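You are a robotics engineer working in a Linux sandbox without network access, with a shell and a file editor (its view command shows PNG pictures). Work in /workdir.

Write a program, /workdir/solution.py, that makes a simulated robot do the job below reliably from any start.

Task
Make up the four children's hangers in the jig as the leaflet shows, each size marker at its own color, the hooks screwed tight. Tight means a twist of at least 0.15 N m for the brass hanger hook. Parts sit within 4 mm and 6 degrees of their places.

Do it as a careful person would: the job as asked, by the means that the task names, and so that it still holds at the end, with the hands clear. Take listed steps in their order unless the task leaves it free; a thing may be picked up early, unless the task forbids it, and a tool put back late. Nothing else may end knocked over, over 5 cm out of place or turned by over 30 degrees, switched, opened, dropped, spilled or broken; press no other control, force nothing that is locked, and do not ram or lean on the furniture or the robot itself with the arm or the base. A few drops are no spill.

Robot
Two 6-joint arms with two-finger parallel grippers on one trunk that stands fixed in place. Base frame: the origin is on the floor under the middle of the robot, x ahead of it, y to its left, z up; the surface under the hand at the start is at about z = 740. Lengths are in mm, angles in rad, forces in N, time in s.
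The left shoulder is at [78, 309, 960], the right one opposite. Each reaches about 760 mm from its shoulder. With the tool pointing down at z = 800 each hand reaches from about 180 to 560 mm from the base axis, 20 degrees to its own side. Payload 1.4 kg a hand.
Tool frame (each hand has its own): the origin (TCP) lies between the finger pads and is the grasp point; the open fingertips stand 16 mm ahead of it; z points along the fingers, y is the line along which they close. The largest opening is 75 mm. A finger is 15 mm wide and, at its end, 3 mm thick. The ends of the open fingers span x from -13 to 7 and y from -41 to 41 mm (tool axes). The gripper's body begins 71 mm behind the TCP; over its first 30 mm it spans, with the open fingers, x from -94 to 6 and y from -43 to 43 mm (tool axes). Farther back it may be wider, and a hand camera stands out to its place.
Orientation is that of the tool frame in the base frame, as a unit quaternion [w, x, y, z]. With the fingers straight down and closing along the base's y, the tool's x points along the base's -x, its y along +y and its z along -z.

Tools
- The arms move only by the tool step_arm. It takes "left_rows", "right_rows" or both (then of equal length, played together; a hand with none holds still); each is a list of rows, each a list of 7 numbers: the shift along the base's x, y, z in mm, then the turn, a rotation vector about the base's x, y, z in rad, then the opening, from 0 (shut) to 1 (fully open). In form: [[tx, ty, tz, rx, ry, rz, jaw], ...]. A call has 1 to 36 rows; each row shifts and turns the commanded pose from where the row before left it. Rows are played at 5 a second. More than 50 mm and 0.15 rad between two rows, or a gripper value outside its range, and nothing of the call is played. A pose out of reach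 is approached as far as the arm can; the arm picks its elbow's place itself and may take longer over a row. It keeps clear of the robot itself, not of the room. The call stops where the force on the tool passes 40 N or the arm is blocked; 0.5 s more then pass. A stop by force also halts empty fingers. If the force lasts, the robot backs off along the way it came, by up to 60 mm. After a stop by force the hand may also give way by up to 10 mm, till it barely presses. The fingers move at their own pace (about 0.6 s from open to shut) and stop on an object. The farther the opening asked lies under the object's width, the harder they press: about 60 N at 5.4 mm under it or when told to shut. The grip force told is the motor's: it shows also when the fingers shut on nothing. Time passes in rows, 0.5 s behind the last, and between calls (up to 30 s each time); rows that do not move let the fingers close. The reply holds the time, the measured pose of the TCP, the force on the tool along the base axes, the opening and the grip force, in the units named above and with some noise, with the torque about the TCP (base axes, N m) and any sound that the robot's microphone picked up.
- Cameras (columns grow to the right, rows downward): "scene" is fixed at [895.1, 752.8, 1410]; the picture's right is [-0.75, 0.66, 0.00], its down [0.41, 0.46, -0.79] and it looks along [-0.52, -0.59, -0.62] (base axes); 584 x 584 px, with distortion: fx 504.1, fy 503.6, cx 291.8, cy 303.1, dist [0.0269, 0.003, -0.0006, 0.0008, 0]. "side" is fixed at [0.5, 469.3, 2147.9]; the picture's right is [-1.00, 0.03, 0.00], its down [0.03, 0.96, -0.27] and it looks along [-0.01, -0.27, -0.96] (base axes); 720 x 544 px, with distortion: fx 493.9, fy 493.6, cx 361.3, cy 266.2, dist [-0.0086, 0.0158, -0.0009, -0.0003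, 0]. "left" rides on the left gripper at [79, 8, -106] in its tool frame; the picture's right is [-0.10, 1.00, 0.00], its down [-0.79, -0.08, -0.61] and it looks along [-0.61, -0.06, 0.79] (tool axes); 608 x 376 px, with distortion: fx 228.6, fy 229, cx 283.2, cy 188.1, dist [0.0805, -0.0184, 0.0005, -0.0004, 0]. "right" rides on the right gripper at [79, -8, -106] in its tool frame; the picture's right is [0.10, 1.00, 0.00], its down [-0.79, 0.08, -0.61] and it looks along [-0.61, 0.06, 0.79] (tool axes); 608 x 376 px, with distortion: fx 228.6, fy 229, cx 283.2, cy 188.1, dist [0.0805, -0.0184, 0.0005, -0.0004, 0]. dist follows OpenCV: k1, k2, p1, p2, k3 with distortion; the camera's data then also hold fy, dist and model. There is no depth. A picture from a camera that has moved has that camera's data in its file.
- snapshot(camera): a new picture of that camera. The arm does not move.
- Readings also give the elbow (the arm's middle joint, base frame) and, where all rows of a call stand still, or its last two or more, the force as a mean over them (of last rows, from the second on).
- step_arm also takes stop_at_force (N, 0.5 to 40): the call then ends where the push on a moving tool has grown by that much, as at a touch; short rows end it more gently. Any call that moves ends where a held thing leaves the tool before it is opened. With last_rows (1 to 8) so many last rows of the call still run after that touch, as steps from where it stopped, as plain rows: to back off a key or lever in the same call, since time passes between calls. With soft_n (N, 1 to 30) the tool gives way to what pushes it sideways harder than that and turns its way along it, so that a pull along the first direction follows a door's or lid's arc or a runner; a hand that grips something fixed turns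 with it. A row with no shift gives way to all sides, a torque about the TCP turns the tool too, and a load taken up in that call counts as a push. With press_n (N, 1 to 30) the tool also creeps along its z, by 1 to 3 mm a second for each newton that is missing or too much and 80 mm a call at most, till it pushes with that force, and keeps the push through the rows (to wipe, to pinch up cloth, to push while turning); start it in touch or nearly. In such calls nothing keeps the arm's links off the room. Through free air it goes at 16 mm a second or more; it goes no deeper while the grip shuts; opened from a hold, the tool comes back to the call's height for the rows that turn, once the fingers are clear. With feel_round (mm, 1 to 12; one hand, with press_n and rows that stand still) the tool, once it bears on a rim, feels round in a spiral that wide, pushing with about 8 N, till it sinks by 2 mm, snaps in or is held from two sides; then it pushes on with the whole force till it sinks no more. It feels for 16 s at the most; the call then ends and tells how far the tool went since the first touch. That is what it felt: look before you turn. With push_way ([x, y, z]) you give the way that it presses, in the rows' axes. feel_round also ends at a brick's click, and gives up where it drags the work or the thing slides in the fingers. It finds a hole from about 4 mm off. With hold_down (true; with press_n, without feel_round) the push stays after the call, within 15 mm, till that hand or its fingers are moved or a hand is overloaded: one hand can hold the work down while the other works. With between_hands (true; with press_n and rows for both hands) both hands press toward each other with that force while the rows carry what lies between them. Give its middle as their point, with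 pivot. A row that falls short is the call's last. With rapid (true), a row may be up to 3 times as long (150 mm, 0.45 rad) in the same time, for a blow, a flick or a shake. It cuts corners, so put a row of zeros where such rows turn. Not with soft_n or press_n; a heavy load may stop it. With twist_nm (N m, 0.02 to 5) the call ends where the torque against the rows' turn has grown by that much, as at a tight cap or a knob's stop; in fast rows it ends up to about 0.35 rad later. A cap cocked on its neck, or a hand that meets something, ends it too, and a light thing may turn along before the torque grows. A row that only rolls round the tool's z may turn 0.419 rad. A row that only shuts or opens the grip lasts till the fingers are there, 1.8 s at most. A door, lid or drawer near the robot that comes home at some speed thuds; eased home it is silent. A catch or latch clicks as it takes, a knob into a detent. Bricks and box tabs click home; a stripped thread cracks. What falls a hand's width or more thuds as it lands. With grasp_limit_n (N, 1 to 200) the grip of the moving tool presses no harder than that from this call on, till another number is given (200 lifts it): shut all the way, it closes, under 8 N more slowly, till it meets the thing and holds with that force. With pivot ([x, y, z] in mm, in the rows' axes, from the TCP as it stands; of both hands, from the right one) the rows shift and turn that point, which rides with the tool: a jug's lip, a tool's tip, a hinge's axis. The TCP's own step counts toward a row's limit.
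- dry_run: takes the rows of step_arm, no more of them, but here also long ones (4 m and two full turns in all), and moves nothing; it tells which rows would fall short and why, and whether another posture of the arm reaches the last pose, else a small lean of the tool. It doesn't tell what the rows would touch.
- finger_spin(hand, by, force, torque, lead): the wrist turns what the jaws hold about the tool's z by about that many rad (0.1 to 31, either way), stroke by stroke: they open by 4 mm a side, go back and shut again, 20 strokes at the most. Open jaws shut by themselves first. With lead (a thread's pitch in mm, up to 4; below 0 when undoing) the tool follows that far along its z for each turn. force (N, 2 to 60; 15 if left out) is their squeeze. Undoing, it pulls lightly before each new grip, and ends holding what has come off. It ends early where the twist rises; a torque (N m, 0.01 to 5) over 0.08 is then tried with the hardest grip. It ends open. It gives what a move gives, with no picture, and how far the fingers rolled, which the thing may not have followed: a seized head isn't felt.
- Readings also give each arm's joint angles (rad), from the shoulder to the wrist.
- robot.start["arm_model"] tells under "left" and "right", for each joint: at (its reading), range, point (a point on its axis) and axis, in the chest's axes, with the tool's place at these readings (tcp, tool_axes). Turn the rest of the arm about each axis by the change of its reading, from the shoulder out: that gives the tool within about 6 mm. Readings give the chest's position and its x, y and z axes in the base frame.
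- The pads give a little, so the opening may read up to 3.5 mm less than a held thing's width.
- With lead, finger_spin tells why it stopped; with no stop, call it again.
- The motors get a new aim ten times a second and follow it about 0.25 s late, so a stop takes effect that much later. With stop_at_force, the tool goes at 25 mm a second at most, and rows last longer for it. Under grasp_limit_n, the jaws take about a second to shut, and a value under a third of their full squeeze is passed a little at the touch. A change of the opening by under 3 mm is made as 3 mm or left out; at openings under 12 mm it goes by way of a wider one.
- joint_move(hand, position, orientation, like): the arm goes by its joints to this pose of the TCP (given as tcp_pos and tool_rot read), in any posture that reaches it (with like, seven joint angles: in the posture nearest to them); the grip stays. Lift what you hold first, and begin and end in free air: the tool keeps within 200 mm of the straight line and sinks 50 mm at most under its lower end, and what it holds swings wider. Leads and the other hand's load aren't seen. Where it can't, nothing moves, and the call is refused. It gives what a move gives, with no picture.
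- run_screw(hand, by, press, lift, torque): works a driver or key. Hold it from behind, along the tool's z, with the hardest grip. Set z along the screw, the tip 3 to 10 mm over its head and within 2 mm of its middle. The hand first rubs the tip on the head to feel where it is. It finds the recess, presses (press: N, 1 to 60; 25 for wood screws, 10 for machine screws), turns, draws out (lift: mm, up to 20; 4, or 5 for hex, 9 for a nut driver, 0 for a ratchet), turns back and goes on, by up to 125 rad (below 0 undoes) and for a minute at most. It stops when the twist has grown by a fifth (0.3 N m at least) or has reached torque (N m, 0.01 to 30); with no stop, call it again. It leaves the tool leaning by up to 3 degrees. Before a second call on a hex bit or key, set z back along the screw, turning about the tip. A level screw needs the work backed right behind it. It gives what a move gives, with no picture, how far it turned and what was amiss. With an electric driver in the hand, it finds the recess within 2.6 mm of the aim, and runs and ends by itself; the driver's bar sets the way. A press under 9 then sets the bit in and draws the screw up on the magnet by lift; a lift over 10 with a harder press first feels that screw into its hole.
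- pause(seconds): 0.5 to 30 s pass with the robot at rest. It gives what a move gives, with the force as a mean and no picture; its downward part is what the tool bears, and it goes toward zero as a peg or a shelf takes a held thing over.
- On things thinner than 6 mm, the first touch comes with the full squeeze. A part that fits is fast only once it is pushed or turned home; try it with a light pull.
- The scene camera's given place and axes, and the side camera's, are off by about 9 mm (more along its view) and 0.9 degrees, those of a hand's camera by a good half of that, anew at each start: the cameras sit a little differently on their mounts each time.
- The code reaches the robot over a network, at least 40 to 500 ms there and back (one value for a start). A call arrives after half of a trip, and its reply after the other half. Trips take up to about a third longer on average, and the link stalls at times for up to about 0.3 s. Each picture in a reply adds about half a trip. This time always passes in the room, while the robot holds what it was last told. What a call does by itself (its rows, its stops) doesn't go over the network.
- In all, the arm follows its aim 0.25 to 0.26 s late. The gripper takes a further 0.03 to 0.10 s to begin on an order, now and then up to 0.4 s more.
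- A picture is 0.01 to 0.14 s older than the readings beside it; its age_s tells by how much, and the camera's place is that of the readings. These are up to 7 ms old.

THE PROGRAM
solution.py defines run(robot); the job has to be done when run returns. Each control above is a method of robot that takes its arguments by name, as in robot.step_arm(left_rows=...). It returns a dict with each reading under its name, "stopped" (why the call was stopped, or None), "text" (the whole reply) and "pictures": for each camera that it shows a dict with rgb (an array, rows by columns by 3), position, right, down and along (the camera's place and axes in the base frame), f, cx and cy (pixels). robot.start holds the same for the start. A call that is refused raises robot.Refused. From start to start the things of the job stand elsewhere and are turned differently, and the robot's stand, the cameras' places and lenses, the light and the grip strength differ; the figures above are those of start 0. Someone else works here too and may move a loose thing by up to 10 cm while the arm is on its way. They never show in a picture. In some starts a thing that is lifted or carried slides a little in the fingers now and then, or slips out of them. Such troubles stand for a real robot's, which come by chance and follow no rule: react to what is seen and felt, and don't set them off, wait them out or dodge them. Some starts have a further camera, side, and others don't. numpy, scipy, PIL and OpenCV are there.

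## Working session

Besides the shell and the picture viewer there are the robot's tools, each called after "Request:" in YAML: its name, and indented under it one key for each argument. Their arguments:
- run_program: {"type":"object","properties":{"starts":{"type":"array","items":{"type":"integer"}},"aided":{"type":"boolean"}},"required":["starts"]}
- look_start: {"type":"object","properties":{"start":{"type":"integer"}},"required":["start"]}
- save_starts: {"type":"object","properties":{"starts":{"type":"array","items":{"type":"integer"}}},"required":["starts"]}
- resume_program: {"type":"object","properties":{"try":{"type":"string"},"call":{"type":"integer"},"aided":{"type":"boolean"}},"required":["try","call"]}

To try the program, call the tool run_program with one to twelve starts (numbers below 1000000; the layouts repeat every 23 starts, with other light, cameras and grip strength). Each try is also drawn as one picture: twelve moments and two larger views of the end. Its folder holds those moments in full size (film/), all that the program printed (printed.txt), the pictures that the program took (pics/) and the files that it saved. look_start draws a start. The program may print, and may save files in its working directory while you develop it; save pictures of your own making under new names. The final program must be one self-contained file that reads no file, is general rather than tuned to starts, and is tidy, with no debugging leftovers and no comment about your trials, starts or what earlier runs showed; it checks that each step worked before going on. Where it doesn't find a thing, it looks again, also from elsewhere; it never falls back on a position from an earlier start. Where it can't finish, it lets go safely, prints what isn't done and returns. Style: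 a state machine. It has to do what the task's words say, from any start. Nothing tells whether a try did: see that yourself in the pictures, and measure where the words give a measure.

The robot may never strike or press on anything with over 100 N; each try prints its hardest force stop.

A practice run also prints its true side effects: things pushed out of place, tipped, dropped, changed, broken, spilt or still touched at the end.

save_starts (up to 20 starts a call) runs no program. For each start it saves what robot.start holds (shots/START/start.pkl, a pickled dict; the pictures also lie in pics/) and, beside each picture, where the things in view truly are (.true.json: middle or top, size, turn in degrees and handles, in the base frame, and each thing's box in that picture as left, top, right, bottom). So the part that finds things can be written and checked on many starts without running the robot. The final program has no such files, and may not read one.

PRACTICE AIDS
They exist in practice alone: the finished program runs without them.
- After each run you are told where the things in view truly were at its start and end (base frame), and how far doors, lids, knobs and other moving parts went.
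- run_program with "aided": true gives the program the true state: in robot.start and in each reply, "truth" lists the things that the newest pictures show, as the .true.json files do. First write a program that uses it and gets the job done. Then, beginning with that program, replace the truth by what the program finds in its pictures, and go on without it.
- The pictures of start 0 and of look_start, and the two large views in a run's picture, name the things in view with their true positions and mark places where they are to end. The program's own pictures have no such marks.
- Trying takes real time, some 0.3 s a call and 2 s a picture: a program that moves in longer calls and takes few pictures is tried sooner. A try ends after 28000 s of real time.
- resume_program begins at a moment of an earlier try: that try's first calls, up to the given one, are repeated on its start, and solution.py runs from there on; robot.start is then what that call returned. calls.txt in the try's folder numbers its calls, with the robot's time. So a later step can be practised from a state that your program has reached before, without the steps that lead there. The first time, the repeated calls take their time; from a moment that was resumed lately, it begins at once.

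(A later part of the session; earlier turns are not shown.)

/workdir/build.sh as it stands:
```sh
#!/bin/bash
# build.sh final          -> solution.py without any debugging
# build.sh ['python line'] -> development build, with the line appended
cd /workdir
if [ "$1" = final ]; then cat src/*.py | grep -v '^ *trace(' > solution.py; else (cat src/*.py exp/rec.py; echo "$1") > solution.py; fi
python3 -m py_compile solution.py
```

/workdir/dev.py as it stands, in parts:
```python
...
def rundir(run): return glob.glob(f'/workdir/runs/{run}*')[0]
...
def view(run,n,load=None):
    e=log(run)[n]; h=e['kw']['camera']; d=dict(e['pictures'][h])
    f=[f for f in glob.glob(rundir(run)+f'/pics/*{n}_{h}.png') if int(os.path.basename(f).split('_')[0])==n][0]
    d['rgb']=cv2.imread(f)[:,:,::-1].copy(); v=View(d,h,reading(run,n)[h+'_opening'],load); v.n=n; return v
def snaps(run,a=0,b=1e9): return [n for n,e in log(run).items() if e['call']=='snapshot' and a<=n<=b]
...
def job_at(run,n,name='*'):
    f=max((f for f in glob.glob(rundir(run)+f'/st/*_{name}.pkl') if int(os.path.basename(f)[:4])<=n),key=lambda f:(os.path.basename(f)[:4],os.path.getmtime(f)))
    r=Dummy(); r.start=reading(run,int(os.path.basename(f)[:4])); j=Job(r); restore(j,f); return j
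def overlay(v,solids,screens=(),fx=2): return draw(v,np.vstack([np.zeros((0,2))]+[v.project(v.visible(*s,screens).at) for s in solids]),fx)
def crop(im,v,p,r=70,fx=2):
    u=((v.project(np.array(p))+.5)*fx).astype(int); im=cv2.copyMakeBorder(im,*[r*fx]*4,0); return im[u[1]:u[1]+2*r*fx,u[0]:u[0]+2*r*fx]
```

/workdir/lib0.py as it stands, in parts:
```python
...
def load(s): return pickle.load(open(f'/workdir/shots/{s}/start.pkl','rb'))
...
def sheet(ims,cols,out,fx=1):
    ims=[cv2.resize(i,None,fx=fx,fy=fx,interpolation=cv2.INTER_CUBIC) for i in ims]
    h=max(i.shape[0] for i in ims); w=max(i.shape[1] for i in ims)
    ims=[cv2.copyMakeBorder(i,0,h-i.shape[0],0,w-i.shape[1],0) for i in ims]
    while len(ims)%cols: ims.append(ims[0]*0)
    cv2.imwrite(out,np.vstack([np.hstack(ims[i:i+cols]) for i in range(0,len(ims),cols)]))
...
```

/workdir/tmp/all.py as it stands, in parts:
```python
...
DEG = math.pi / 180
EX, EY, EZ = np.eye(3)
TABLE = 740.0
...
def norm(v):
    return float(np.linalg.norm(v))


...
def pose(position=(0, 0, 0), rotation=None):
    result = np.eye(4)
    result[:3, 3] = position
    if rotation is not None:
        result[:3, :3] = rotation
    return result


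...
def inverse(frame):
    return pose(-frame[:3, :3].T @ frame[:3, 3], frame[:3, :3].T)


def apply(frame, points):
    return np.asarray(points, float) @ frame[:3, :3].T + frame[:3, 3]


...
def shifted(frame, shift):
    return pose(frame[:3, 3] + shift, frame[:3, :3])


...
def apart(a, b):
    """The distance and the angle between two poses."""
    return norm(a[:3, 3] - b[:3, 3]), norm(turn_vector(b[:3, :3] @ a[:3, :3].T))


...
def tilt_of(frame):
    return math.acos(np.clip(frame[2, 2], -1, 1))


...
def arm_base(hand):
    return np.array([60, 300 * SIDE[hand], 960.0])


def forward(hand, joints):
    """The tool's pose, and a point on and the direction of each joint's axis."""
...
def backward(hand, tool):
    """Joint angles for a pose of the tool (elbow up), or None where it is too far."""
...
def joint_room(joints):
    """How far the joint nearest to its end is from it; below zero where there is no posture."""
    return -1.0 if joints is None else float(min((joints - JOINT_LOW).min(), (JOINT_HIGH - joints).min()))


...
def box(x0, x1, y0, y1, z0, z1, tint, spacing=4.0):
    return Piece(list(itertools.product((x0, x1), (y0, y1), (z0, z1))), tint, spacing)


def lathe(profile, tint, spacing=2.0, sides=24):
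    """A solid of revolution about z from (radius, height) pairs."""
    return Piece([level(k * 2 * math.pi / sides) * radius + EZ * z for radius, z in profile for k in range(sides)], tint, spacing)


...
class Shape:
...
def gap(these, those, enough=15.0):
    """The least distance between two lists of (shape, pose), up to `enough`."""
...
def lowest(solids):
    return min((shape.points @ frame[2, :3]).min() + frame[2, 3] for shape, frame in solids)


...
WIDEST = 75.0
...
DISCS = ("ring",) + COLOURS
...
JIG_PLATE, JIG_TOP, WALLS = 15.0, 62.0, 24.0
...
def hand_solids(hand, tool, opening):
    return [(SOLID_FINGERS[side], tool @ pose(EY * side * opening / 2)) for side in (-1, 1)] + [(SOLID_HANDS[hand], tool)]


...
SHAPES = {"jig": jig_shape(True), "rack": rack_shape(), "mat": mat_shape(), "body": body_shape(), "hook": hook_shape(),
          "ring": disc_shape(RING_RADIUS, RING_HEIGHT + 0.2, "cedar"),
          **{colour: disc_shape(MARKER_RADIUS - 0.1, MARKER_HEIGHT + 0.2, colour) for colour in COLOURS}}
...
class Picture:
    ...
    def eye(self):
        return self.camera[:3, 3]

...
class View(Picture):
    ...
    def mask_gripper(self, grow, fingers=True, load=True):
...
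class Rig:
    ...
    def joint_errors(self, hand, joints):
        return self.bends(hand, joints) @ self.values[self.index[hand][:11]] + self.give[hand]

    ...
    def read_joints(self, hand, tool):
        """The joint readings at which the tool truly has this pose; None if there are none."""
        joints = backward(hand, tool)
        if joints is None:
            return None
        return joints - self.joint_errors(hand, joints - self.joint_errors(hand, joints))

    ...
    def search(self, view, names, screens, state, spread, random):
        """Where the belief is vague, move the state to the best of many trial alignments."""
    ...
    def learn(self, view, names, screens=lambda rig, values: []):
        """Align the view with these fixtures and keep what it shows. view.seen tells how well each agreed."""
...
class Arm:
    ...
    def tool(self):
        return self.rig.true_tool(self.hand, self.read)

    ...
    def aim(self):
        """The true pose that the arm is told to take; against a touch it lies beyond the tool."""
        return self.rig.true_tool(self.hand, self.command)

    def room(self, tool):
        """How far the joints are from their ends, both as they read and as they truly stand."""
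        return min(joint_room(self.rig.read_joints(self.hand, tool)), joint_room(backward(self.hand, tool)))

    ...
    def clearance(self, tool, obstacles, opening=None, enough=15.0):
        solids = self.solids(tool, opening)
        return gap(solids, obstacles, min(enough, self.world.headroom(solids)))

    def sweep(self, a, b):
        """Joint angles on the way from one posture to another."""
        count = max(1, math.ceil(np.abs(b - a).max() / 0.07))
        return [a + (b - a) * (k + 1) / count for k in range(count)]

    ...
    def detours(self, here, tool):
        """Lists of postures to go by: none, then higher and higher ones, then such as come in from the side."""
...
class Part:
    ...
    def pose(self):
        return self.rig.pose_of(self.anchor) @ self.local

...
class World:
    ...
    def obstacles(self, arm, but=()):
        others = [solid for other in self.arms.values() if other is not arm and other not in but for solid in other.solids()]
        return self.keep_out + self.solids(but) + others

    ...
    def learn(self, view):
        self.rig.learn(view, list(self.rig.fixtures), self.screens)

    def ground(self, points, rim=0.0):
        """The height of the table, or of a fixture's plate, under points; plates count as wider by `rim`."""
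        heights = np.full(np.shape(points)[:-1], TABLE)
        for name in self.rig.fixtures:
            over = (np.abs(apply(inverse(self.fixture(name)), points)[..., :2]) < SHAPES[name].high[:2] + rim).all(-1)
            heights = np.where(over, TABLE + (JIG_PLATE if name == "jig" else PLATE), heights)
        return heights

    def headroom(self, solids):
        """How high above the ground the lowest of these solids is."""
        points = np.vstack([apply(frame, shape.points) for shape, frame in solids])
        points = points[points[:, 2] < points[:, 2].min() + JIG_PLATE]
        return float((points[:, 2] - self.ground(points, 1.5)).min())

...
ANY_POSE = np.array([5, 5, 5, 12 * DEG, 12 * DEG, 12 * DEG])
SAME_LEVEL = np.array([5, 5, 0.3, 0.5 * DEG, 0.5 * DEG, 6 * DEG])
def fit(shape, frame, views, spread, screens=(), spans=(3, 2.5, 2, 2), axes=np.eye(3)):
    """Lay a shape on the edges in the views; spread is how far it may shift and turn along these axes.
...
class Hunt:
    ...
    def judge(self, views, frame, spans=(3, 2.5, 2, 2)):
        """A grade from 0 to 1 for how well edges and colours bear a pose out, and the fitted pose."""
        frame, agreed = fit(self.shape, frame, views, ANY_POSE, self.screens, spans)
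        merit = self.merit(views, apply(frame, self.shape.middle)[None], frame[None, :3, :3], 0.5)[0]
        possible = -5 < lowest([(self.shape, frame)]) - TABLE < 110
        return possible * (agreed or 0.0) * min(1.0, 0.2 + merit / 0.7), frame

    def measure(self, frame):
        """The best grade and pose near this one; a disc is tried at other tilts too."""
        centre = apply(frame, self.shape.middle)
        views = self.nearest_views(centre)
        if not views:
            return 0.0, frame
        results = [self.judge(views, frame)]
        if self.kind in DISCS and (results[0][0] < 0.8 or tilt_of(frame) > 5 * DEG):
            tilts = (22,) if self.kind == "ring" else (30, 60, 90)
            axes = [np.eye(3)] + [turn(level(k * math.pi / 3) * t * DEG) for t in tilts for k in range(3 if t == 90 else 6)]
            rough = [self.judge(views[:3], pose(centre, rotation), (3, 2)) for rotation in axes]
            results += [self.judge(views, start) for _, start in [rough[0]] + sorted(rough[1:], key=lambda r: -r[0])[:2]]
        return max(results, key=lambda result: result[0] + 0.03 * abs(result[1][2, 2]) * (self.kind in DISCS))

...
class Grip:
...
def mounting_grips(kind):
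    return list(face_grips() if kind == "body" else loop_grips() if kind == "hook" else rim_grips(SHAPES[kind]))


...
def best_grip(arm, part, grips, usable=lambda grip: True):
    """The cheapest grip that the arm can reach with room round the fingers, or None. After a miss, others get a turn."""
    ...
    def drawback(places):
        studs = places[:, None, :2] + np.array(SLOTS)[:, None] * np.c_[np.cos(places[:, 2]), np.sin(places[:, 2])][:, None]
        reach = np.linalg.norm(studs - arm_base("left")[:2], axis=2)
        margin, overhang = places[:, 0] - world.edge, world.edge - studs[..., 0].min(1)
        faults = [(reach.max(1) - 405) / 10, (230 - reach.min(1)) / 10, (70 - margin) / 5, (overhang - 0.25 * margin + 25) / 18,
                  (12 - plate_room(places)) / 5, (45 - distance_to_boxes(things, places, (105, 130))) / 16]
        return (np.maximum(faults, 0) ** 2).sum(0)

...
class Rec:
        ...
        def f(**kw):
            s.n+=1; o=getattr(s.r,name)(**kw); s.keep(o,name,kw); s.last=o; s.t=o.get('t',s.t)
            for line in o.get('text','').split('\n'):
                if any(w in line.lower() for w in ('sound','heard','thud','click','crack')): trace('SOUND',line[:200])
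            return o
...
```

Request:
run_program:
  starts: [18]
  aided: true

```text
start 18: the program ran to its end; ended at 50 s after 180 calls; force stops 0; side effects: none; picture: runs/019_start18/film.png
truly, at the start (base frame, mm): hanger jig middle [453.0, 272.0, 771.0], turned 95.0 degrees; hanger body middle [447.0, 604.0, 795.0], turned -9.0 degrees; cedar ring middle [400.0, -159.0, 752.0], turned -177.0 degrees; pink size marker middle [410.0, -59.0, 756.0], turned 74.0 degrees; hanger body middle [441.0, 565.0, 795.0], turned -9.0 degrees; cedar ring middle [339.0, -20.0, 752.0], turned 94.0 degrees; yellow size marker middle [285.0, 68.0, 752.0], turned 11.0 degrees; hanger body middle [434.0, 525.0, 795.0], turned -9.0 degrees; cedar ring middle [344.0, -86.0, 752.0], turned 94.0 degrees; green size marker middle [469.0, -197.0, 750.0], turned -175.0 degrees; hanger body middle [428.0, 486.0, 795.0], turned -9.0 degrees; cedar ring middle [337.0, -149.0, 752.0], turned 161.0 degrees; blue size marker middle [407.0, -15.0, 756.0], turned -86.0 degrees; brass hanger hook middle [472.0, 56.0, 788.0], turned 4.0 degrees; brass hanger hook middle [477.0, -9.0, 788.0], turned 4.0 degrees; brass hanger hook middle [482.0, -75.0, 788.0], turned 4.0 degrees
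truly, at the end (base frame, mm): hanger jig middle [453.0, 272.0, 771.0], turned 95.0 degrees; hanger body middle [447.0, 604.0, 795.0], turned -9.0 degrees; cedar ring middle [400.0, -159.0, 752.0], turned -177.0 degrees; pink size marker middle [410.0, -59.0, 756.0], turned 74.0 degrees; hanger body middle [441.0, 565.0, 795.0], turned -9.0 degrees; cedar ring middle [339.0, -20.0, 752.0], turned 94.0 degrees; yellow size marker middle [285.0, 68.0, 752.0], turned 11.0 degrees; hanger body middle [434.0, 525.0, 795.0], turned -9.0 degrees; cedar ring middle [344.0, -86.0, 752.0], turned 94.0 degrees; green size marker middle [469.0, -197.0, 750.0], turned -175.0 degrees; hanger body middle [428.0, 486.0, 795.0], turned -9.0 degrees; cedar ring middle [337.0, -149.0, 752.0], turned 161.0 degrees; blue size marker middle [407.0, -15.0, 756.0], turned -86.0 degrees; brass hanger hook middle [472.0, 56.0, 788.0], turned 4.0 degrees; brass hanger hook middle [477.0, -9.0, 788.0], turned 4.0 degrees; brass hanger hook middle [482.0, -75.0, 788.0], turned 4.0 degrees
left hand would fall short: row 14, 15, 16, 17, 18, 19, 20, 21, 22, 23, 24, 25, 26, 27, 28, 29, 30, 31, 32, 33, 34, 35, 36 (row 14: the arm would meet the robot's body; short by 7.0 mm and 0.0 rad; no clear posture reaches the last pose from here)
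```

```bash
cd /workdir && cat > tmp/a2.py <<'E'
from dev import *
import re
out=pickle.load(open('runs/019_start18/probe.pkl','rb')); k=0
for yaw,pitch,roll in [(0,0,0),(0,20,0),(0,40,0),(-45,20,0),(-90,0,0),(-90,25,0),(0,0,25),(-45,-15,0),(40,20,0)]:
    s=''
    for y in (-40,100,300,480):
        for z in (750,790,830,880,940):
            T,t=out[k]; k+=1
            m=re.search(r'\(row (\d+): ([^;]*);',t)
            s+=' %3d%s'%((400-8*(int(m[1])-1.5),'B' if 'body' in m[2] else 'j' if 'joint' in m[2] else '?') if m else (0,'-'))
        s+=' |'
    print('%4d%4d%4d'%(yaw,pitch,roll),s)
print(set(re.search(r'\(row (\d+): ([^;]*);',t)[2] for T,t in out if 'row' in t and '(' in t))
E
python3 -c "exec(open('tmp/a2.py').read())"
```

```text
   0   0   0  404? 404? 404? 404? 404j | 252B 164B 172B   0-   0- | 252B 204B 228B 220B 172B | 172B 172B 172B   0-   0- |
   0  20   0  404? 404? 404? 404? 404? | 300B 276B 180B   0-   0- | 300B 276B 244B 260B 228B | 188B 188B 180B   0-   0- |
   0  40   0  404? 404? 404? 404? 404? | 316B 316B 316B   0-   0- | 316B 316B 316B 268B 284B | 204B 204B 196B   0-   0- |
 -45  20   0  404? 404? 404? 404? 404? | 260B 236B 212B   0-   0- | 260B 236B 212B 180B 164B | 204B 204B 180B 132j 132j |
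 -90   0   0  404? 404? 404? 404? 404? | 228B 228B 212B   0-   0- | 228B 228B 212B 188B 172B | 308j 308j 308j 308j 308j |
 -90  25   0  340? 404? 404? 404? 404? | 228B 228B 212B   0-   0- | 228B 228B 212B 188B 180B | 404j 404j 404j 404j 404j |
   0   0  25  404? 404? 404? 404? 404j | 260B 164B 268? 332? 404j | 260B 188B 212B 204B   0- | 260B 172B 172B   0-   0- |
 -45 -15   0  404? 404? 404? 404j 404j | 204B 204B 196B 404j 404j | 204B 204B 196B 132B 156B | 204B 204B 188B   0-   0- |
  40  20   0  404? 404? 404? 404? 404? | 276B 236B 204B   0-   0- | 276B 252B 204B 180B 156B | 276B 252B 140B   0-   0- |
{'joint 6 at its end (1 is at the shoulder)', 'the arm would meet the other arm', 'joint 4 at its end (1 is at the shoulder)', 'joint 4, 6 at its end (1 is at the shoulder)', "the arm would meet the robot's body"}
```

```bash
cd /workdir && cat > tmp/a2.py <<'E'
from dev import *
import re
out=pickle.load(open('runs/019_start18/probe.pkl','rb'))
def model(X,Z,Y,R):
    return [(Shape([box(-100,X,-Y,Y,500,Z,None,40)]),np.eye(4))],[(Shape([lathe([(R,-100),(R,120)],None,20,16)]),pose(arm_base('left')))]
for prm in [(150,870,450,75)]:
  A,B=model(*prm); k=0
  for yaw,pitch,roll in [(0,0,0),(0,20,0),(0,40,0),(-45,20,0),(-90,0,0),(-90,25,0),(0,0,25),(-45,-15,0),(40,20,0)]:
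    s=''
    for y in (-40,100,300,480):
        for z in (750,790,830,880,940):
            T,t=out[k]; k+=1
            m=re.search(r'\(row (\d+): ([^;]*);',t)
            if y<0: continue
            if m and 'body' in m[2]:
                T=shifted(T,-EX*8*(int(m[1])-1.5)); S=hand_solids('left',T,37); s+=' %3d/%3d'%(gap(S,A,99),gap(S,B,99))
            else: s+='    -   '
        s+=' |'*(y>0)
    print('%4d%4d%4d'%(yaw,pitch,roll),s)
E
python3 -c "exec(open('tmp/a2.py').read())"
```

```text
   0   0   0   -7/ 82   6/ 67  14/ 75    -       -    |  -7/  4  10/-42  48/-19  62/-26  54/-49 |  10/ 58  14/ 50  14/ 50    -       -    |
   0  20   0    4/ 91 -13/ 83   6/ 54    -       -    |   4/ 31 -13/ -1  11/-34  45/-18  70/-50 |  -4/ 62   0/ 48   6/ 48    -       -    |
   0  40   0    6/ 96   6/ 94   6/ 91    -       -    |   6/ 25   6/ 24   6/ 20  16/-24  69/ -8 | -15/ 65  -8/ 60   1/ 47    -       -    |
 -45  20   0   -1/ 62 -18/ 41  11/ 23    -       -    |  -1/ 43 -18/ 26  11/ 11   7/-15  49/-31 |  10/ 99  10/ 99   5/ 90    -       -    |
 -90   0   0   33/ 86  33/ 86  17/ 73    -       -    |  33/ 47  33/ 47  17/ 31  13/  8  54/ -7 |    -       -       -       -       -    |
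 -90  25   0   32/ 72  32/ 72  14/ 56    -       -    |  33/ 47  33/ 47  17/ 32  12/  8  49/  0 |    -       -       -       -       -    |
   0   0  25   -4/ 99  -3/ 97    -       -       -    |  -4/ 15  -3/-47  36/-29  46/-36    -    |  -4/ 54  -3/ 27  14/ 27    -       -    |
 -45 -15   0   -5/ 75  23/ 75  15/ 70    -       -    |  -5/ 17  26/ 18  15/ 12  -6/-42  53/-19 |  23/ 99  23/ 99  10/ 96    -       -    |
  40  20   0   -4/ 99 -26/ 99   6/ 99    -       -    |  -4/ 34 -14/ 14   6/-13   8/-25  45/-37 |  -4/ 61 -14/ 37  -7/  7    -       -    |
```

```bash
cd /workdir && cat > tmp/a3.py <<'E'
from dev import *
j=job_at('018_start4',124,'recover'); arm=j.left; w=j.world; part=j.part
grip=best_grip(arm,part,mounting_grips('body')); tool=shifted(part.pose@grip.local,EZ*40)
print(tool[:3,3],arm.aim[:3,3],arm.room(tool),backward('left',tool)/DEG)
ob=w.obstacles(arm); here=arm.aim; print(arm.clearance(here,ob),arm.clearance(tool,ob))
for k,stops in enumerate(arm.detours(here,tool)):
    if k>6: break
    print([None if s is None else forward('left',s)[0][:3,3].round() for s in stops])
    st=[backward('left',arm.command)]+stops+[arm.rig.read_joints('left',tool)]
    way=[q for a,b in zip(st,st[1:]) for q in arm.sweep(a,b)]
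    print('   ',[round(arm.clearance(forward('left',q+arm.rig.joint_errors('left',q))[0],ob)) for q in way])
v=view('018_start4',143); v2=view('018_start4',145)
j=job_at('018_start4',143,'mount'); w=j.world
ims=[]
for v in (v,v2):
    w.learn(v); v.mask_gripper(2,load=False); 
    ims.append(crop(overlay(v,[(SHAPES['body'],v.tool@j.left.hold)],fx=3),v,apply(v.tool,(-10,0,25)),110,3))
sheet(ims,2,'tmp/o.png')
E
python3 -c "exec(open('tmp/a3.py').read())"
```

```text
[518.4 402.1 855.5] [508.  392.9 884.4] 0.0726639997016747 [-11.2  66.8  29.8  83.5  90.5 -12.4]
15.0 10.602035757591608
[]
    [15, 15, 15, 15, 14, 13, 11, 9, 10, 10, 10, 11, 11]
[array([506., 395., 884.]), array([498., 400., 884.])]
    [15, 15, 15, 15, 15, 15, 15, 15, 15, 15, 15, 15, 15, 15, 15, 10, 10, 11]
[array([506., 395., 914.]), array([478., 396., 913.])]
    [15, 15, 15, 15, 15, 15, 15, 15, 15, 15, 15, 15, 15, 15, 15, 15, 15, 15, 10, 11]
[array([506., 395., 944.]), array([459., 391., 943.])]
    [15, 15, 15, 15, 15, 15, 15, 15, 15, 15, 15, 15, 15, 15, 15, 15, 15, 15, 15, 15, 15, 15, 11, 11]
[array([467., 386., 984.]), array([401., 378., 983.])]
    [15, 15, 15, 15, 15, 15, 15, 15, 15, 15, 15, 15, 15, 15, 15, 15, 15, 15, 15, 15, 15, 15, 15, 15, 15, 11, 11]
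[array([ 399.,  371., 1023.]), None]Traceback (most recent call last):
  File "<string>", line 1, in <module>
    exec(open('tmp/a3.py').read())
    ~~~~^^^^^^^^^^^^^^^^^^^^^^^^^^
  File "<string>", line 10, in <module>
  File "/workdir/tmp/all.py", line 1010, in sweep
    count = max(1, math.ceil(np.abs(b - a).max() / 0.07))
                                    ~~^~~
TypeError: unsupported operand type(s) for -: 'NoneType' and 'float'
```

```bash
cd /workdir && cat > tmp/a3.py <<'E'
from dev import *
ims=[]
for n,m in ((143,145),(182,184)):
  j=job_at('018_start4',n,'mount'); w=j.world
  for v in (view('018_start4',n),view('018_start4',m)):
    w.learn(v); v.mask_gripper(2,load=False); 
    ims.append(crop(overlay(v,[(SHAPES['body'],v.tool@j.left.hold)],fx=3),v,apply(v.tool,(0,0,45)),110,3))
  print(inverse(j.left.hold)[:3,3])
sheet(ims,2,'tmp/o.png')
E
python3 -c "exec(open('tmp/a3.py').read())"
```

```text
Traceback (most recent call last):
  File "<string>", line 1, in <module>
    exec(open('tmp/a3.py').read())
    ~~~~^^^^^^^^^^^^^^^^^^^^^^^^^^
  File "<string>", line 5, in <module>
  File "/workdir/dev.py", line 22, in view
    f=[f for f in glob.glob(rundir(run)+f'/pics/*{n}_{h}.png') if int(os.path.basename(f).split('_')[0])==n][0]
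      ~~~~~~~~~~~~~~~~~~~~~~~~~~~~~~~~~~~~~~~~~~~~~~~~~~~~~~~~~~~~~~~~~~~~~~~~~~~~~~~~~~~~~~~~~~~~~~~~~~~~~~^^^
IndexError: list index out of range
```

```bash
cd /workdir && ls runs/018_start4/pics | tr '\n' ' ' | cut -c1-900; echo; ls runs/018_start4; sed -n '140,146p' runs/018_start4/calls.txt | cut -c1-150
```

```text
000_left.json 000_left.png 000_right.json 000_right.png 000_scene.json 000_scene.png 000_side.json 000_side.png 001_left.json 001_left.png 003_left.json 003_left.png 006_left.json 006_left.png 007_left.json 007_left.png 009_left.json 009_left.png 010_left.json 010_left.png 012_left.json 012_left.png 013_left.json 013_left.png 016_left.json 016_left.png 017_left.json 017_left.png 019_left.json 019_left.png 020_left.json 020_left.png 023_left.json 023_left.png 024_left.json 024_left.png 026_left.json 026_left.png 027_left.json 027_left.png 030_left.json 030_left.png 031_left.json 031_left.png 033_left.json 033_left.png 034_left.json 034_left.png 037_left.json 037_left.png 038_left.json 038_left.png 041_left.json 041_left.png 043_right.json 043_right.png 045_right.json 045_right.png 048_right.json 048_right.png 049_right.json 049_right.png 051_right.json 051_right.png 052_right.json 052_rig

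calls.txt
film
film.png
log.pkl
pics
printed.txt
solution.py
st
trace.txt
140 220.0 s step_arm
141 221.8 s step_arm
142 223.4 s step_arm
143 223.5 s snapshot
144 229.0 s step_arm
145 229.1 s snapshot
146 230.2 s step_arm
```

```bash
cd /workdir && ls runs/018_start4/pics/*.png | wc -l; ls runs/018_start4/pics | tail -4; ls runs/018_start18/pics | tail -2; du -sh runs; df -h /workdir | tail -1
```

```text
125
395_right.json
395_right.png
398_right.json
398_right.png
527_left.json
527_left.png
934M	runs
/dev/vda        252G  2.6G   79G   4% /
```

```bash
cd /workdir && python3 - <<'E'
s=open('dev.py').read()
s=s.replace("""f=[f for f in glob.glob(rundir(run)+f'/pics/*{n}_{h}.png') if int(os.path.basename(f).split('_')[0])==n][0]""",
"""F=sorted(glob.glob(rundir(run)+'/pics/*.png'),key=lambda f:int(os.path.basename(f).split('_')[0])); S=snaps(run); f=F[S.index(n)-len(S)]
    assert norm(np.array(json.load(open(f[:-3]+'json'))['position'])-d['position'])<.2""")
open('dev.py','w').write(s)
E
python3 -c "exec(open('tmp/a3.py').read())"
```

```text
[-3.   0.7 69.1]
[-1.3  0.2 65.6]
```

View /workdir/tmp/o.png

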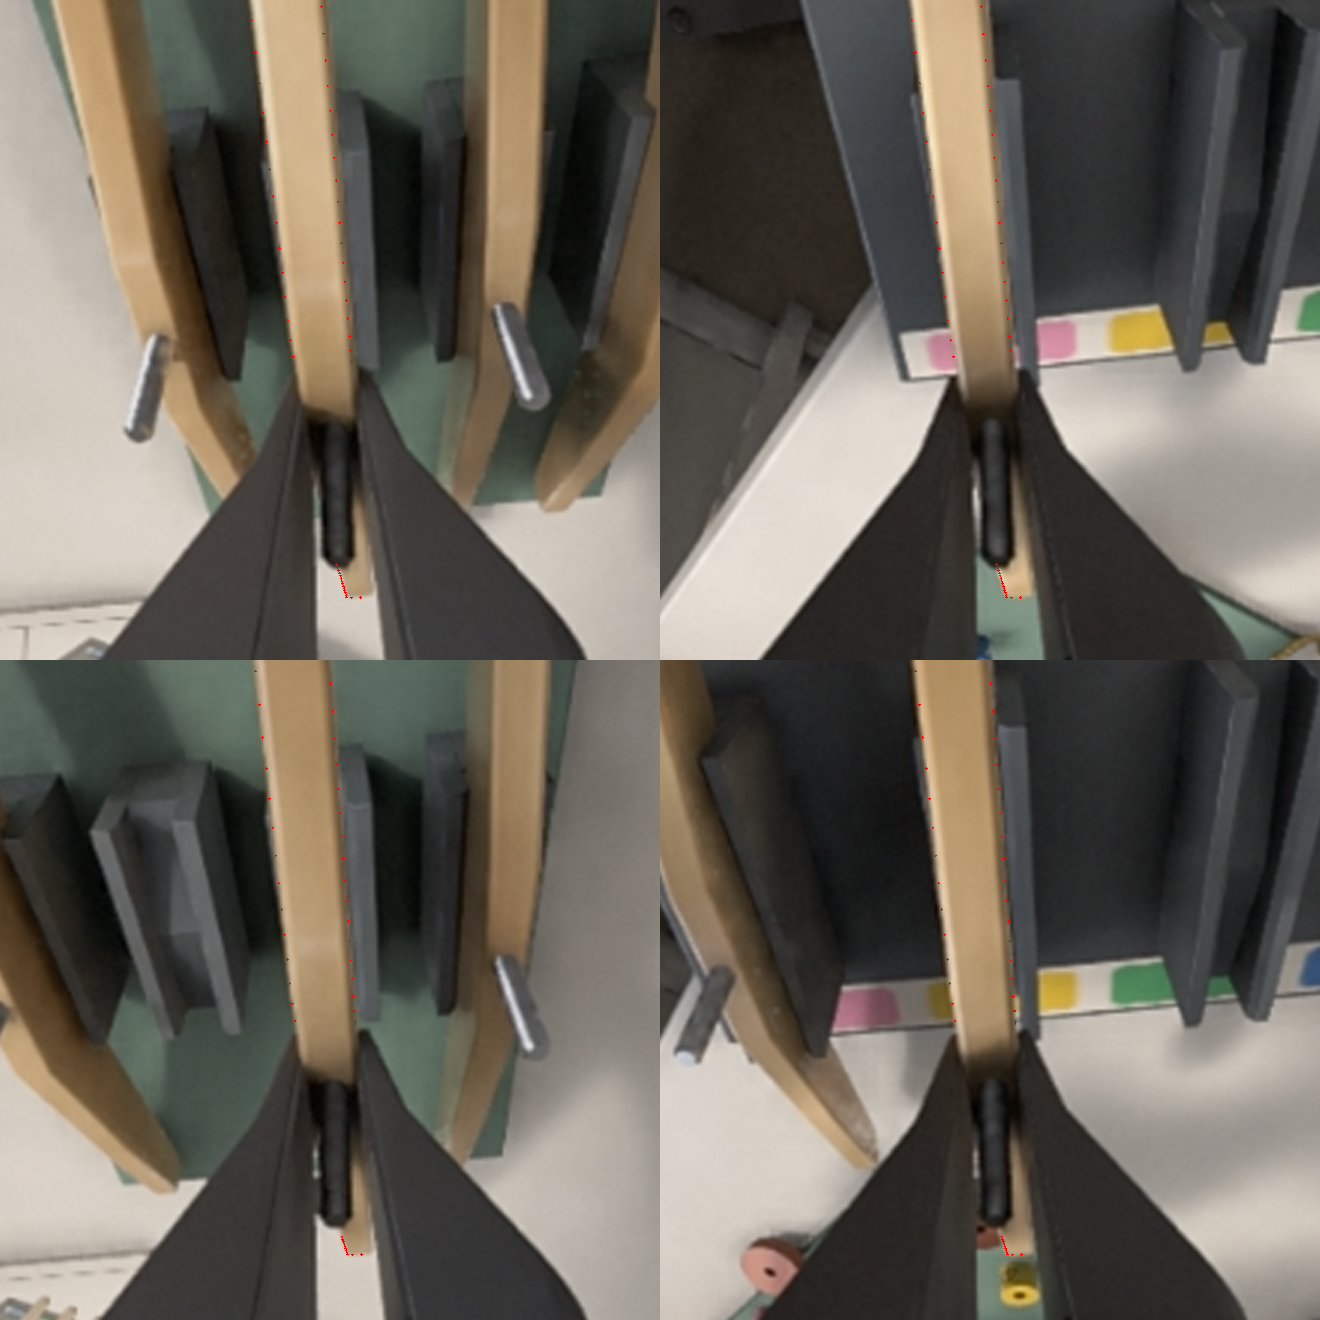

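```bash
cd /workdir && grep 'stock pink' runs/018_start18/trace.txt | cut -c1-120; cat > ed.py <<'E'
def sub(f,a,b,n=1):
    p='/workdir/src/'+f if '/' not in f else f
    import glob; p=glob.glob(p+'*')[0]; s=open(p).read(); assert s.count(a)>=1 and (n==0 or s.count(a)==n),(f,a,s.count(a)); open(p,'w').write(s.replace(a,b))
E
python3 - <<'E'
from ed import sub
sub('c_',"""SOLID_FINGERS = {side""",'''def meets_robot(tool):
    """Whether a hand at this pose comes too near the robot's own stand or the foot of an arm."""
    if tool[0, 3] > 370:
        return False
    x, y, z = apply(tool, HAND_HULL).T
    return bool((((x < 166) & (z < 868) & (np.abs(y) < 470)) | ((np.hypot(x - 60, np.abs(y) - 300) < 78) & (z < 1080))).any())


SOLID_FINGERS = {side''')
sub('c_',"""FINGERS = {side: finger_shape""","""HAND_HULL = np.vstack([apply(frame, shape.points) for shape, frame in hand_solids("left", np.eye(4), WIDEST)])[::3]
FINGERS = {side: finger_shape""")
sub('f_',"""        return min(joint_room(self.rig.read_joints(self.hand, tool)), joint_room(backward(self.hand, tool)))""",
"""        if meets_robot(tool):
            return -1.0
        return min(joint_room(self.rig.read_joints(self.hand, tool)), joint_room(backward(self.hand, tool)))""")
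sub('f_',"""        first, last = self.clearance(here, obstacles), self.clearance(tool, obstacles)

        def free(joints):
            at = forward(self.hand, joints + self.rig.joint_errors(self.hand, joints))[0]
            wanted = min(12.0, first - 1 + 0.15 * apart(at, here)[0], last - 1 + 0.15 * apart(at, tool)[0])
            return self.clearance(at, obstacles, enough=max(wanted, 1.0)) >= wanted

        for stops in self.detours(here, tool):
            if all(stop is not None for stop in stops):
                stops = [start] + stops + [end]
                way = [joints for a, b in zip(stops, stops[1:]) for joints in self.sweep(a, b)]
                if all(map(free, way[::3] + way[1::3] + way[2::3])):
                    return way
        return None
""","""        ends = [(at, min(room - 1, 0.7 * room)) for at in (here, tool) for room in [self.clearance(at, obstacles)]]

        def free(joints, ample):
            at = forward(self.hand, joints + self.rig.joint_errors(self.hand, joints))[0]
            wanted = min([ample] + [room + 0.15 * apart(at, place)[0] for place, room in ends])
            return (meets_robot(here) or not meets_robot(at)) and self.clearance(at, obstacles, enough=max(wanted, 1.0)) >= wanted

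        for ample in (12.0, 4.0):
            for stops in self.detours(here, tool):
                if all(stop is not None for stop in stops):
                    stops = [start] + stops + [end]
                    way = [joints for a, b in zip(stops, stops[1:]) for joints in self.sweep(a, b)]
                    if all(free(joints, ample) for joints in way[::3] + way[1::3] + way[2::3]):
                        return way
        return None
""")
sub('h_','''    """A pose with what is known of how things rest: a disc that is nearly flat on the ground is flat on it."""
    if kind not in DISCS:''','''    """A pose with what is known of how things rest: a body or a disc that is nearly square on the ground is so."""
    if kind == "body" and tilt_of(frame) < 6 * DEG and abs(frame[2, 3] - world.ground(frame[:3, 3])) < 5:
        return shifted(frame, EZ * (world.ground(frame[:3, 3]) - frame[2, 3]))
    if kind not in DISCS:''')
sub('c_',"JIG_PLATE, JIG_TOP, WALLS = 15.0,","JIG_PLATE, JIG_TOP, WALLS = 15.7,")
sub('j_',"(result[1] or 0) + 0.12 * (result is fits[0]))","(result[1] or 0) + (0.3 if arm.held.kind == \"body\" else 0.12) * (result is fits[0]))")
sub('i_',"42.0, 25.0, pitch / 10)","44.0, 28.0, pitch / 10)")
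sub('k_',"drawback(now[None])[0] - 2","drawback(now[None])[0] - 5")
E
cat > tmp/a2.py <<'E'
from dev import *
import re
out=pickle.load(open('runs/019_start18/probe.pkl','rb')); d=[]
for T,t in out:
    m=re.search(r'\(row (\d+): ([^;]*);',t)
    if m and 'body' in m[2]:
        lim=400-8*(int(m[1])-1.5); mine=next((x for x in range(400,100,-2) if meets_robot(shifted(T,EX*(x-400)))),0); d.append(int(mine-lim))
print(len(HAND_HULL),sorted(d))
E
python3 -c "exec(open('tmp/a2.py').read())"
```

```text
 248   stock pink 0.94 [408.7 -57.2 756.1] [ 0.9 -1.9 -2.5] 1
 297   stock pink 0.81 [409.5 -58.7 756.1] [ 3. -4. -7.8] 30
 406   stock pink 0.15 [412.2 -62.4 748.3] [ 0.4 1.3 -0.1] 70
 411   stock pink 0.80 [407.9 -56.3 756.1] [ 0.9 0.4 -1. ] 2
276 [0, 0, 0, 0, 0, 0, 0, 0, 0, 0, 0, 0, 2, 2, 2, 2, 4, 4, 6, 6, 8, 8, 8, 8, 8, 8, 8, 8, 8, 8, 8, 10, 10, 10, 10, 12, 12, 12, 12, 12, 14, 16, 18, 18, 18, 18, 20, 20, 20, 20, 20, 20, 20, 22, 22, 26, 26, 28, 28, 28, 28, 28, 30, 30, 34, 34, 34, 36, 36, 36, 38, 40, 42, 44, 44, 46, 52, 54, 56, 60, 76, 76, 78, 92, 100, 102, 114, 114, 116, 116, 124]
```

```bash
cd /workdir && python3 - <<'E'
from ed import sub
sub('g_','''    def headroom(self, solids):''','''    def headroom(self, solids, rim=1.5):''')
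sub('g_',"self.ground(points, 1.5)).min())","self.ground(points, rim)).min())")
sub('h_',"""        frame, agreed = fit(self.shape, frame, views, ANY_POSE, self.screens, spans)
""","""        frame, agreed = fit(self.shape, frame, views, ANY_POSE if len(views) > 1 else SAME_LEVEL, self.screens, spans)
""")
sub('h_',"possible = -5 < lowest([(self.shape, frame)]) - TABLE < 110","possible = -5 < self.world.headroom([(self.shape, frame)], -5.0) < 110")
sub('h_',"if self.kind in DISCS and (results[0][0] < 0.8 or tilt_of(frame) > 5 * DEG):","if self.kind in DISCS and len(views) > 1 and (results[0][0] < 0.8 or tilt_of(frame) > 5 * DEG):")
E
./build.sh "UNTIL=lambda job,name: job.attempts['setbacks']>5"
```

```text
(no output)
```

Request:
run_program:
  starts: [18,4,2]
  aided: true

```text
start 18: the program ran to its end; ended at 2491 s after 1286 calls; force stops 0; side effects: none; picture: runs/020_start18/film.png
truly, at the start (base frame, mm): hanger jig middle [453.0, 272.0, 771.0], turned 95.0 degrees; hanger body middle [447.0, 604.0, 795.0], turned -9.0 degrees; cedar ring middle [400.0, -159.0, 752.0], turned -177.0 degrees; pink size marker middle [410.0, -59.0, 756.0], turned 74.0 degrees; hanger body middle [441.0, 565.0, 795.0], turned -9.0 degrees; cedar ring middle [339.0, -20.0, 752.0], turned 94.0 degrees; yellow size marker middle [285.0, 68.0, 752.0], turned 11.0 degrees; hanger body middle [434.0, 525.0, 795.0], turned -9.0 degrees; cedar ring middle [344.0, -86.0, 752.0], turned 94.0 degrees; green size marker middle [469.0, -197.0, 750.0], turned -175.0 degrees; hanger body middle [428.0, 486.0, 795.0], turned -9.0 degrees; cedar ring middle [337.0, -149.0, 752.0], turned 161.0 degrees; blue size marker middle [407.0, -15.0, 756.0],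 turned -86.0 degrees; brass hanger hook middle [472.0, 56.0, 788.0], turned 4.0 degrees; brass hanger hook middle [477.0, -9.0, 788.0], turned 4.0 degrees; brass hanger hook middle [482.0, -75.0, 788.0], turned 4.0 degrees
truly, at the end (base frame, mm): hanger jig middle [453.0, 272.0, 771.0], turned 95.0 degrees; hanger body middle [444.0, 371.0, 803.0], turned 5.0 degrees; cedar ring middle [447.0, 304.0, 823.0], turned -152.0 degrees; pink size marker middle [462.0, 173.0, 835.0], turned 155.0 degrees; hanger body middle [448.0, 305.0, 803.0], turned 5.0 degrees; cedar ring middle [462.0, 174.0, 822.0], turned 119.0 degrees; yellow size marker middle [456.0, 239.0, 835.0], turned 147.0 degrees; hanger body middle [456.0, 239.0, 803.0], turned 5.0 degrees; cedar ring middle [457.0, 240.0, 822.0], turned 137.0 degrees; green size marker middle [448.0, 306.0, 835.0], turned 47.0 degrees; hanger body middle [462.0, 174.0, 803.0], turned 5.0 degrees; cedar ring middle [444.0, 371.0, 822.0], turned -68.0 degrees; blue size marker middle [444.0, 371.0, 835.0], turned -13.0 degrees; brass hanger hook middle [462.0, 174.0, 883.0], turned 7.0 degrees; brass hanger hook middle [456.0, 239.0, 883.0], turned 21.0 degrees; brass hanger hook middle [444.0, 371.0, 883.0], turned 52.0 degrees
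Setback: the ring is not where it was.
All four hangers are made up.

start 4: the program ran to its end; ended at 3046 s after 1613 calls; force stops 0; side effects: hanger body0 on the floor; picture: runs/020_start4/film.png
truly, at the start (base frame, mm): hanger jig middle [549.0, 104.0, 771.0], turned 4.0 degrees; hanger body middle [520.0, 523.0, 795.0], turned -1.0 degrees; cedar ring middle [468.0, -24.0, 752.0], turned 57.0 degrees; pink size marker middle [423.0, -179.0, 756.0], turned 23.0 degrees; hanger body middle [520.0, 483.0, 795.0], turned -1.0 degrees; cedar ring middle [559.0, -166.0, 752.0], turned 13.0 degrees; yellow size marker middle [517.0, -53.0, 756.0], turned -92.0 degrees; hanger body middle [519.0, 443.0, 795.0], turned -1.0 degrees; cedar ring middle [401.0, -127.0, 750.0], turned -59.0 degrees; green size marker middle [499.0, -280.0, 756.0], turned 150.0 degrees; hanger body middle [518.0, 403.0, 795.0], turned -1.0 degrees; cedar ring middle [442.0, -249.0, 752.0], turned 88.0 degrees; blue size marker middle [457.0, -131.0, 756.0], turned -44.0 degrees; brass hanger hook middle [638.0, -46.0, 748.0], turned -139.0 degrees; brass hanger hook middle [617.0, -155.0, 751.0], turned 38.0 degrees; brass hanger hook middle [588.0, -220.0, 753.0], turned -99.0 degrees
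truly, at the end (base frame, mm): hanger jig middle [377.0, 160.0, 771.0], turned 43.0 degrees; hanger body middle [371.0, 346.0, 5.0], turned -15.0 degrees; cedar ring middle [402.0, 183.0, 823.0], turned -19.0 degrees; pink size marker middle [306.0, 93.0, 835.0], turned 44.0 degrees; hanger body middle [401.0, 183.0, 803.0], turned -48.0 degrees; cedar ring middle [560.0, -166.0, 752.0], turned 13.0 degrees; yellow size marker middle [355.0, 138.0, 835.0], turned -79.0 degrees; hanger body middle [354.0, 138.0, 803.0], turned -47.0 degrees; cedar ring middle [354.0, 137.0, 822.0], turned 27.0 degrees; green size marker middle [402.0, 183.0, 835.0], turned -129.0 degrees; hanger body middle [305.0, 93.0, 803.0], turned -47.0 degrees; cedar ring middle [304.0, 93.0, 822.0], turned 81.0 degrees; blue size marker middle [458.0, -131.0, 756.0], turned -44.0 degrees; brass hanger hook middle [401.0, 183.0, 883.0], turned -161.0 degrees; brass hanger hook middle [608.0, -157.0, 752.0], turned 56.0 degrees; brass hanger hook middle [588.0, -221.0, 753.0], turned -99.0 degrees
Setback: the body cannot be brought to its place as it is held.
Setback: the pink is not where it was.
Setback: no free way for the right hand.
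Setback: a pose is out of reach.
Setback: a pose is out of reach.
Setback: no free way for the right hand.
Not done: the body at the blue patch.
Not done: the ring at the blue patch.
Not done: the size marker at the blue patch.
Not done: the hook at the blue patch.
Not done: the hook at the yellow patch.
Not done: the hook at the pink patch.

start 2: the program ran to its end; ended at 3242 s after 1617 calls; force stops 0; side effects: none; picture: runs/020_start2/film.png
truly, at the start (base frame, mm): hanger jig middle [462.0, 193.0, 771.0], turned -9.0 degrees; hanger body middle [428.0, 462.0, 795.0], turned -3.0 degrees; cedar ring middle [344.0, -81.0, 752.0], turned 164.0 degrees; pink size marker middle [485.0, -191.0, 756.0], turned 101.0 degrees; hanger body middle [426.0, 422.0, 795.0], turned -3.0 degrees; cedar ring middle [499.0, -46.0, 749.0], turned 36.0 degrees; yellow size marker middle [475.0, -114.0, 756.0], turned 124.0 degrees; hanger body middle [423.0, 382.0, 795.0], turned -3.0 degrees; cedar ring middle [485.0, -270.0, 752.0], turned -78.0 degrees; green size marker middle [423.0, -267.0, 756.0], turned 64.0 degrees; hanger body middle [421.0, 342.0, 795.0], turned -3.0 degrees; cedar ring middle [329.0, -194.0, 749.0], turned -99.0 degrees; blue size marker middle [395.0, -160.0, 756.0], turned 44.0 degrees; brass hanger hook middle [557.0, -55.0, 750.0], turned 152.0 degrees; brass hanger hook middle [572.0, -140.0, 745.0], turned 168.0 degrees; brass hanger hook middle [518.0, -228.0, 788.0], turned 0.0 degrees
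truly, at the end (base frame, mm): hanger jig middle [346.0, 167.0, 770.0], turned -1.0 degrees; hanger body middle [444.0, 165.0, 803.0], turned 89.0 degrees; cedar ring middle [444.0, 165.0, 822.0], turned -115.0 degrees; pink size marker middle [247.0, 169.0, 833.0], turned 92.0 degrees; hanger body middle [378.0, 166.0, 802.0], turned -91.0 degrees; cedar ring middle [378.0, 166.0, 822.0], turned 50.0 degrees; yellow size marker middle [312.0, 167.0, 834.0], turned 149.0 degrees; hanger body middle [312.0, 167.0, 802.0], turned -91.0 degrees; cedar ring middle [246.0, 169.0, 820.0], turned 53.0 degrees; green size marker middle [377.0, 166.0, 834.0], turned -172.0 degrees; hanger body middle [246.0, 169.0, 801.0], turned -92.0 degrees; cedar ring middle [313.0, 167.0, 821.0], turned -29.0 degrees; blue size marker middle [443.0, 164.0, 835.0], turned 92.0 degrees; brass hanger hook middle [443.0, 165.0, 883.0], turned -163.0 degrees; brass hanger hook middle [246.0, 169.0, 881.0], turned 7.0 degrees; brass hanger hook middle [377.0, 166.0, 882.0], turned -166.0 degrees
Setback: the body cannot be brought to its place as it is held.
Setback: the ring is not where it was.
Setback: the left hand was stopped on its way.
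Setback: the hook slipped out of the fingers.
All four hangers are made up.
```

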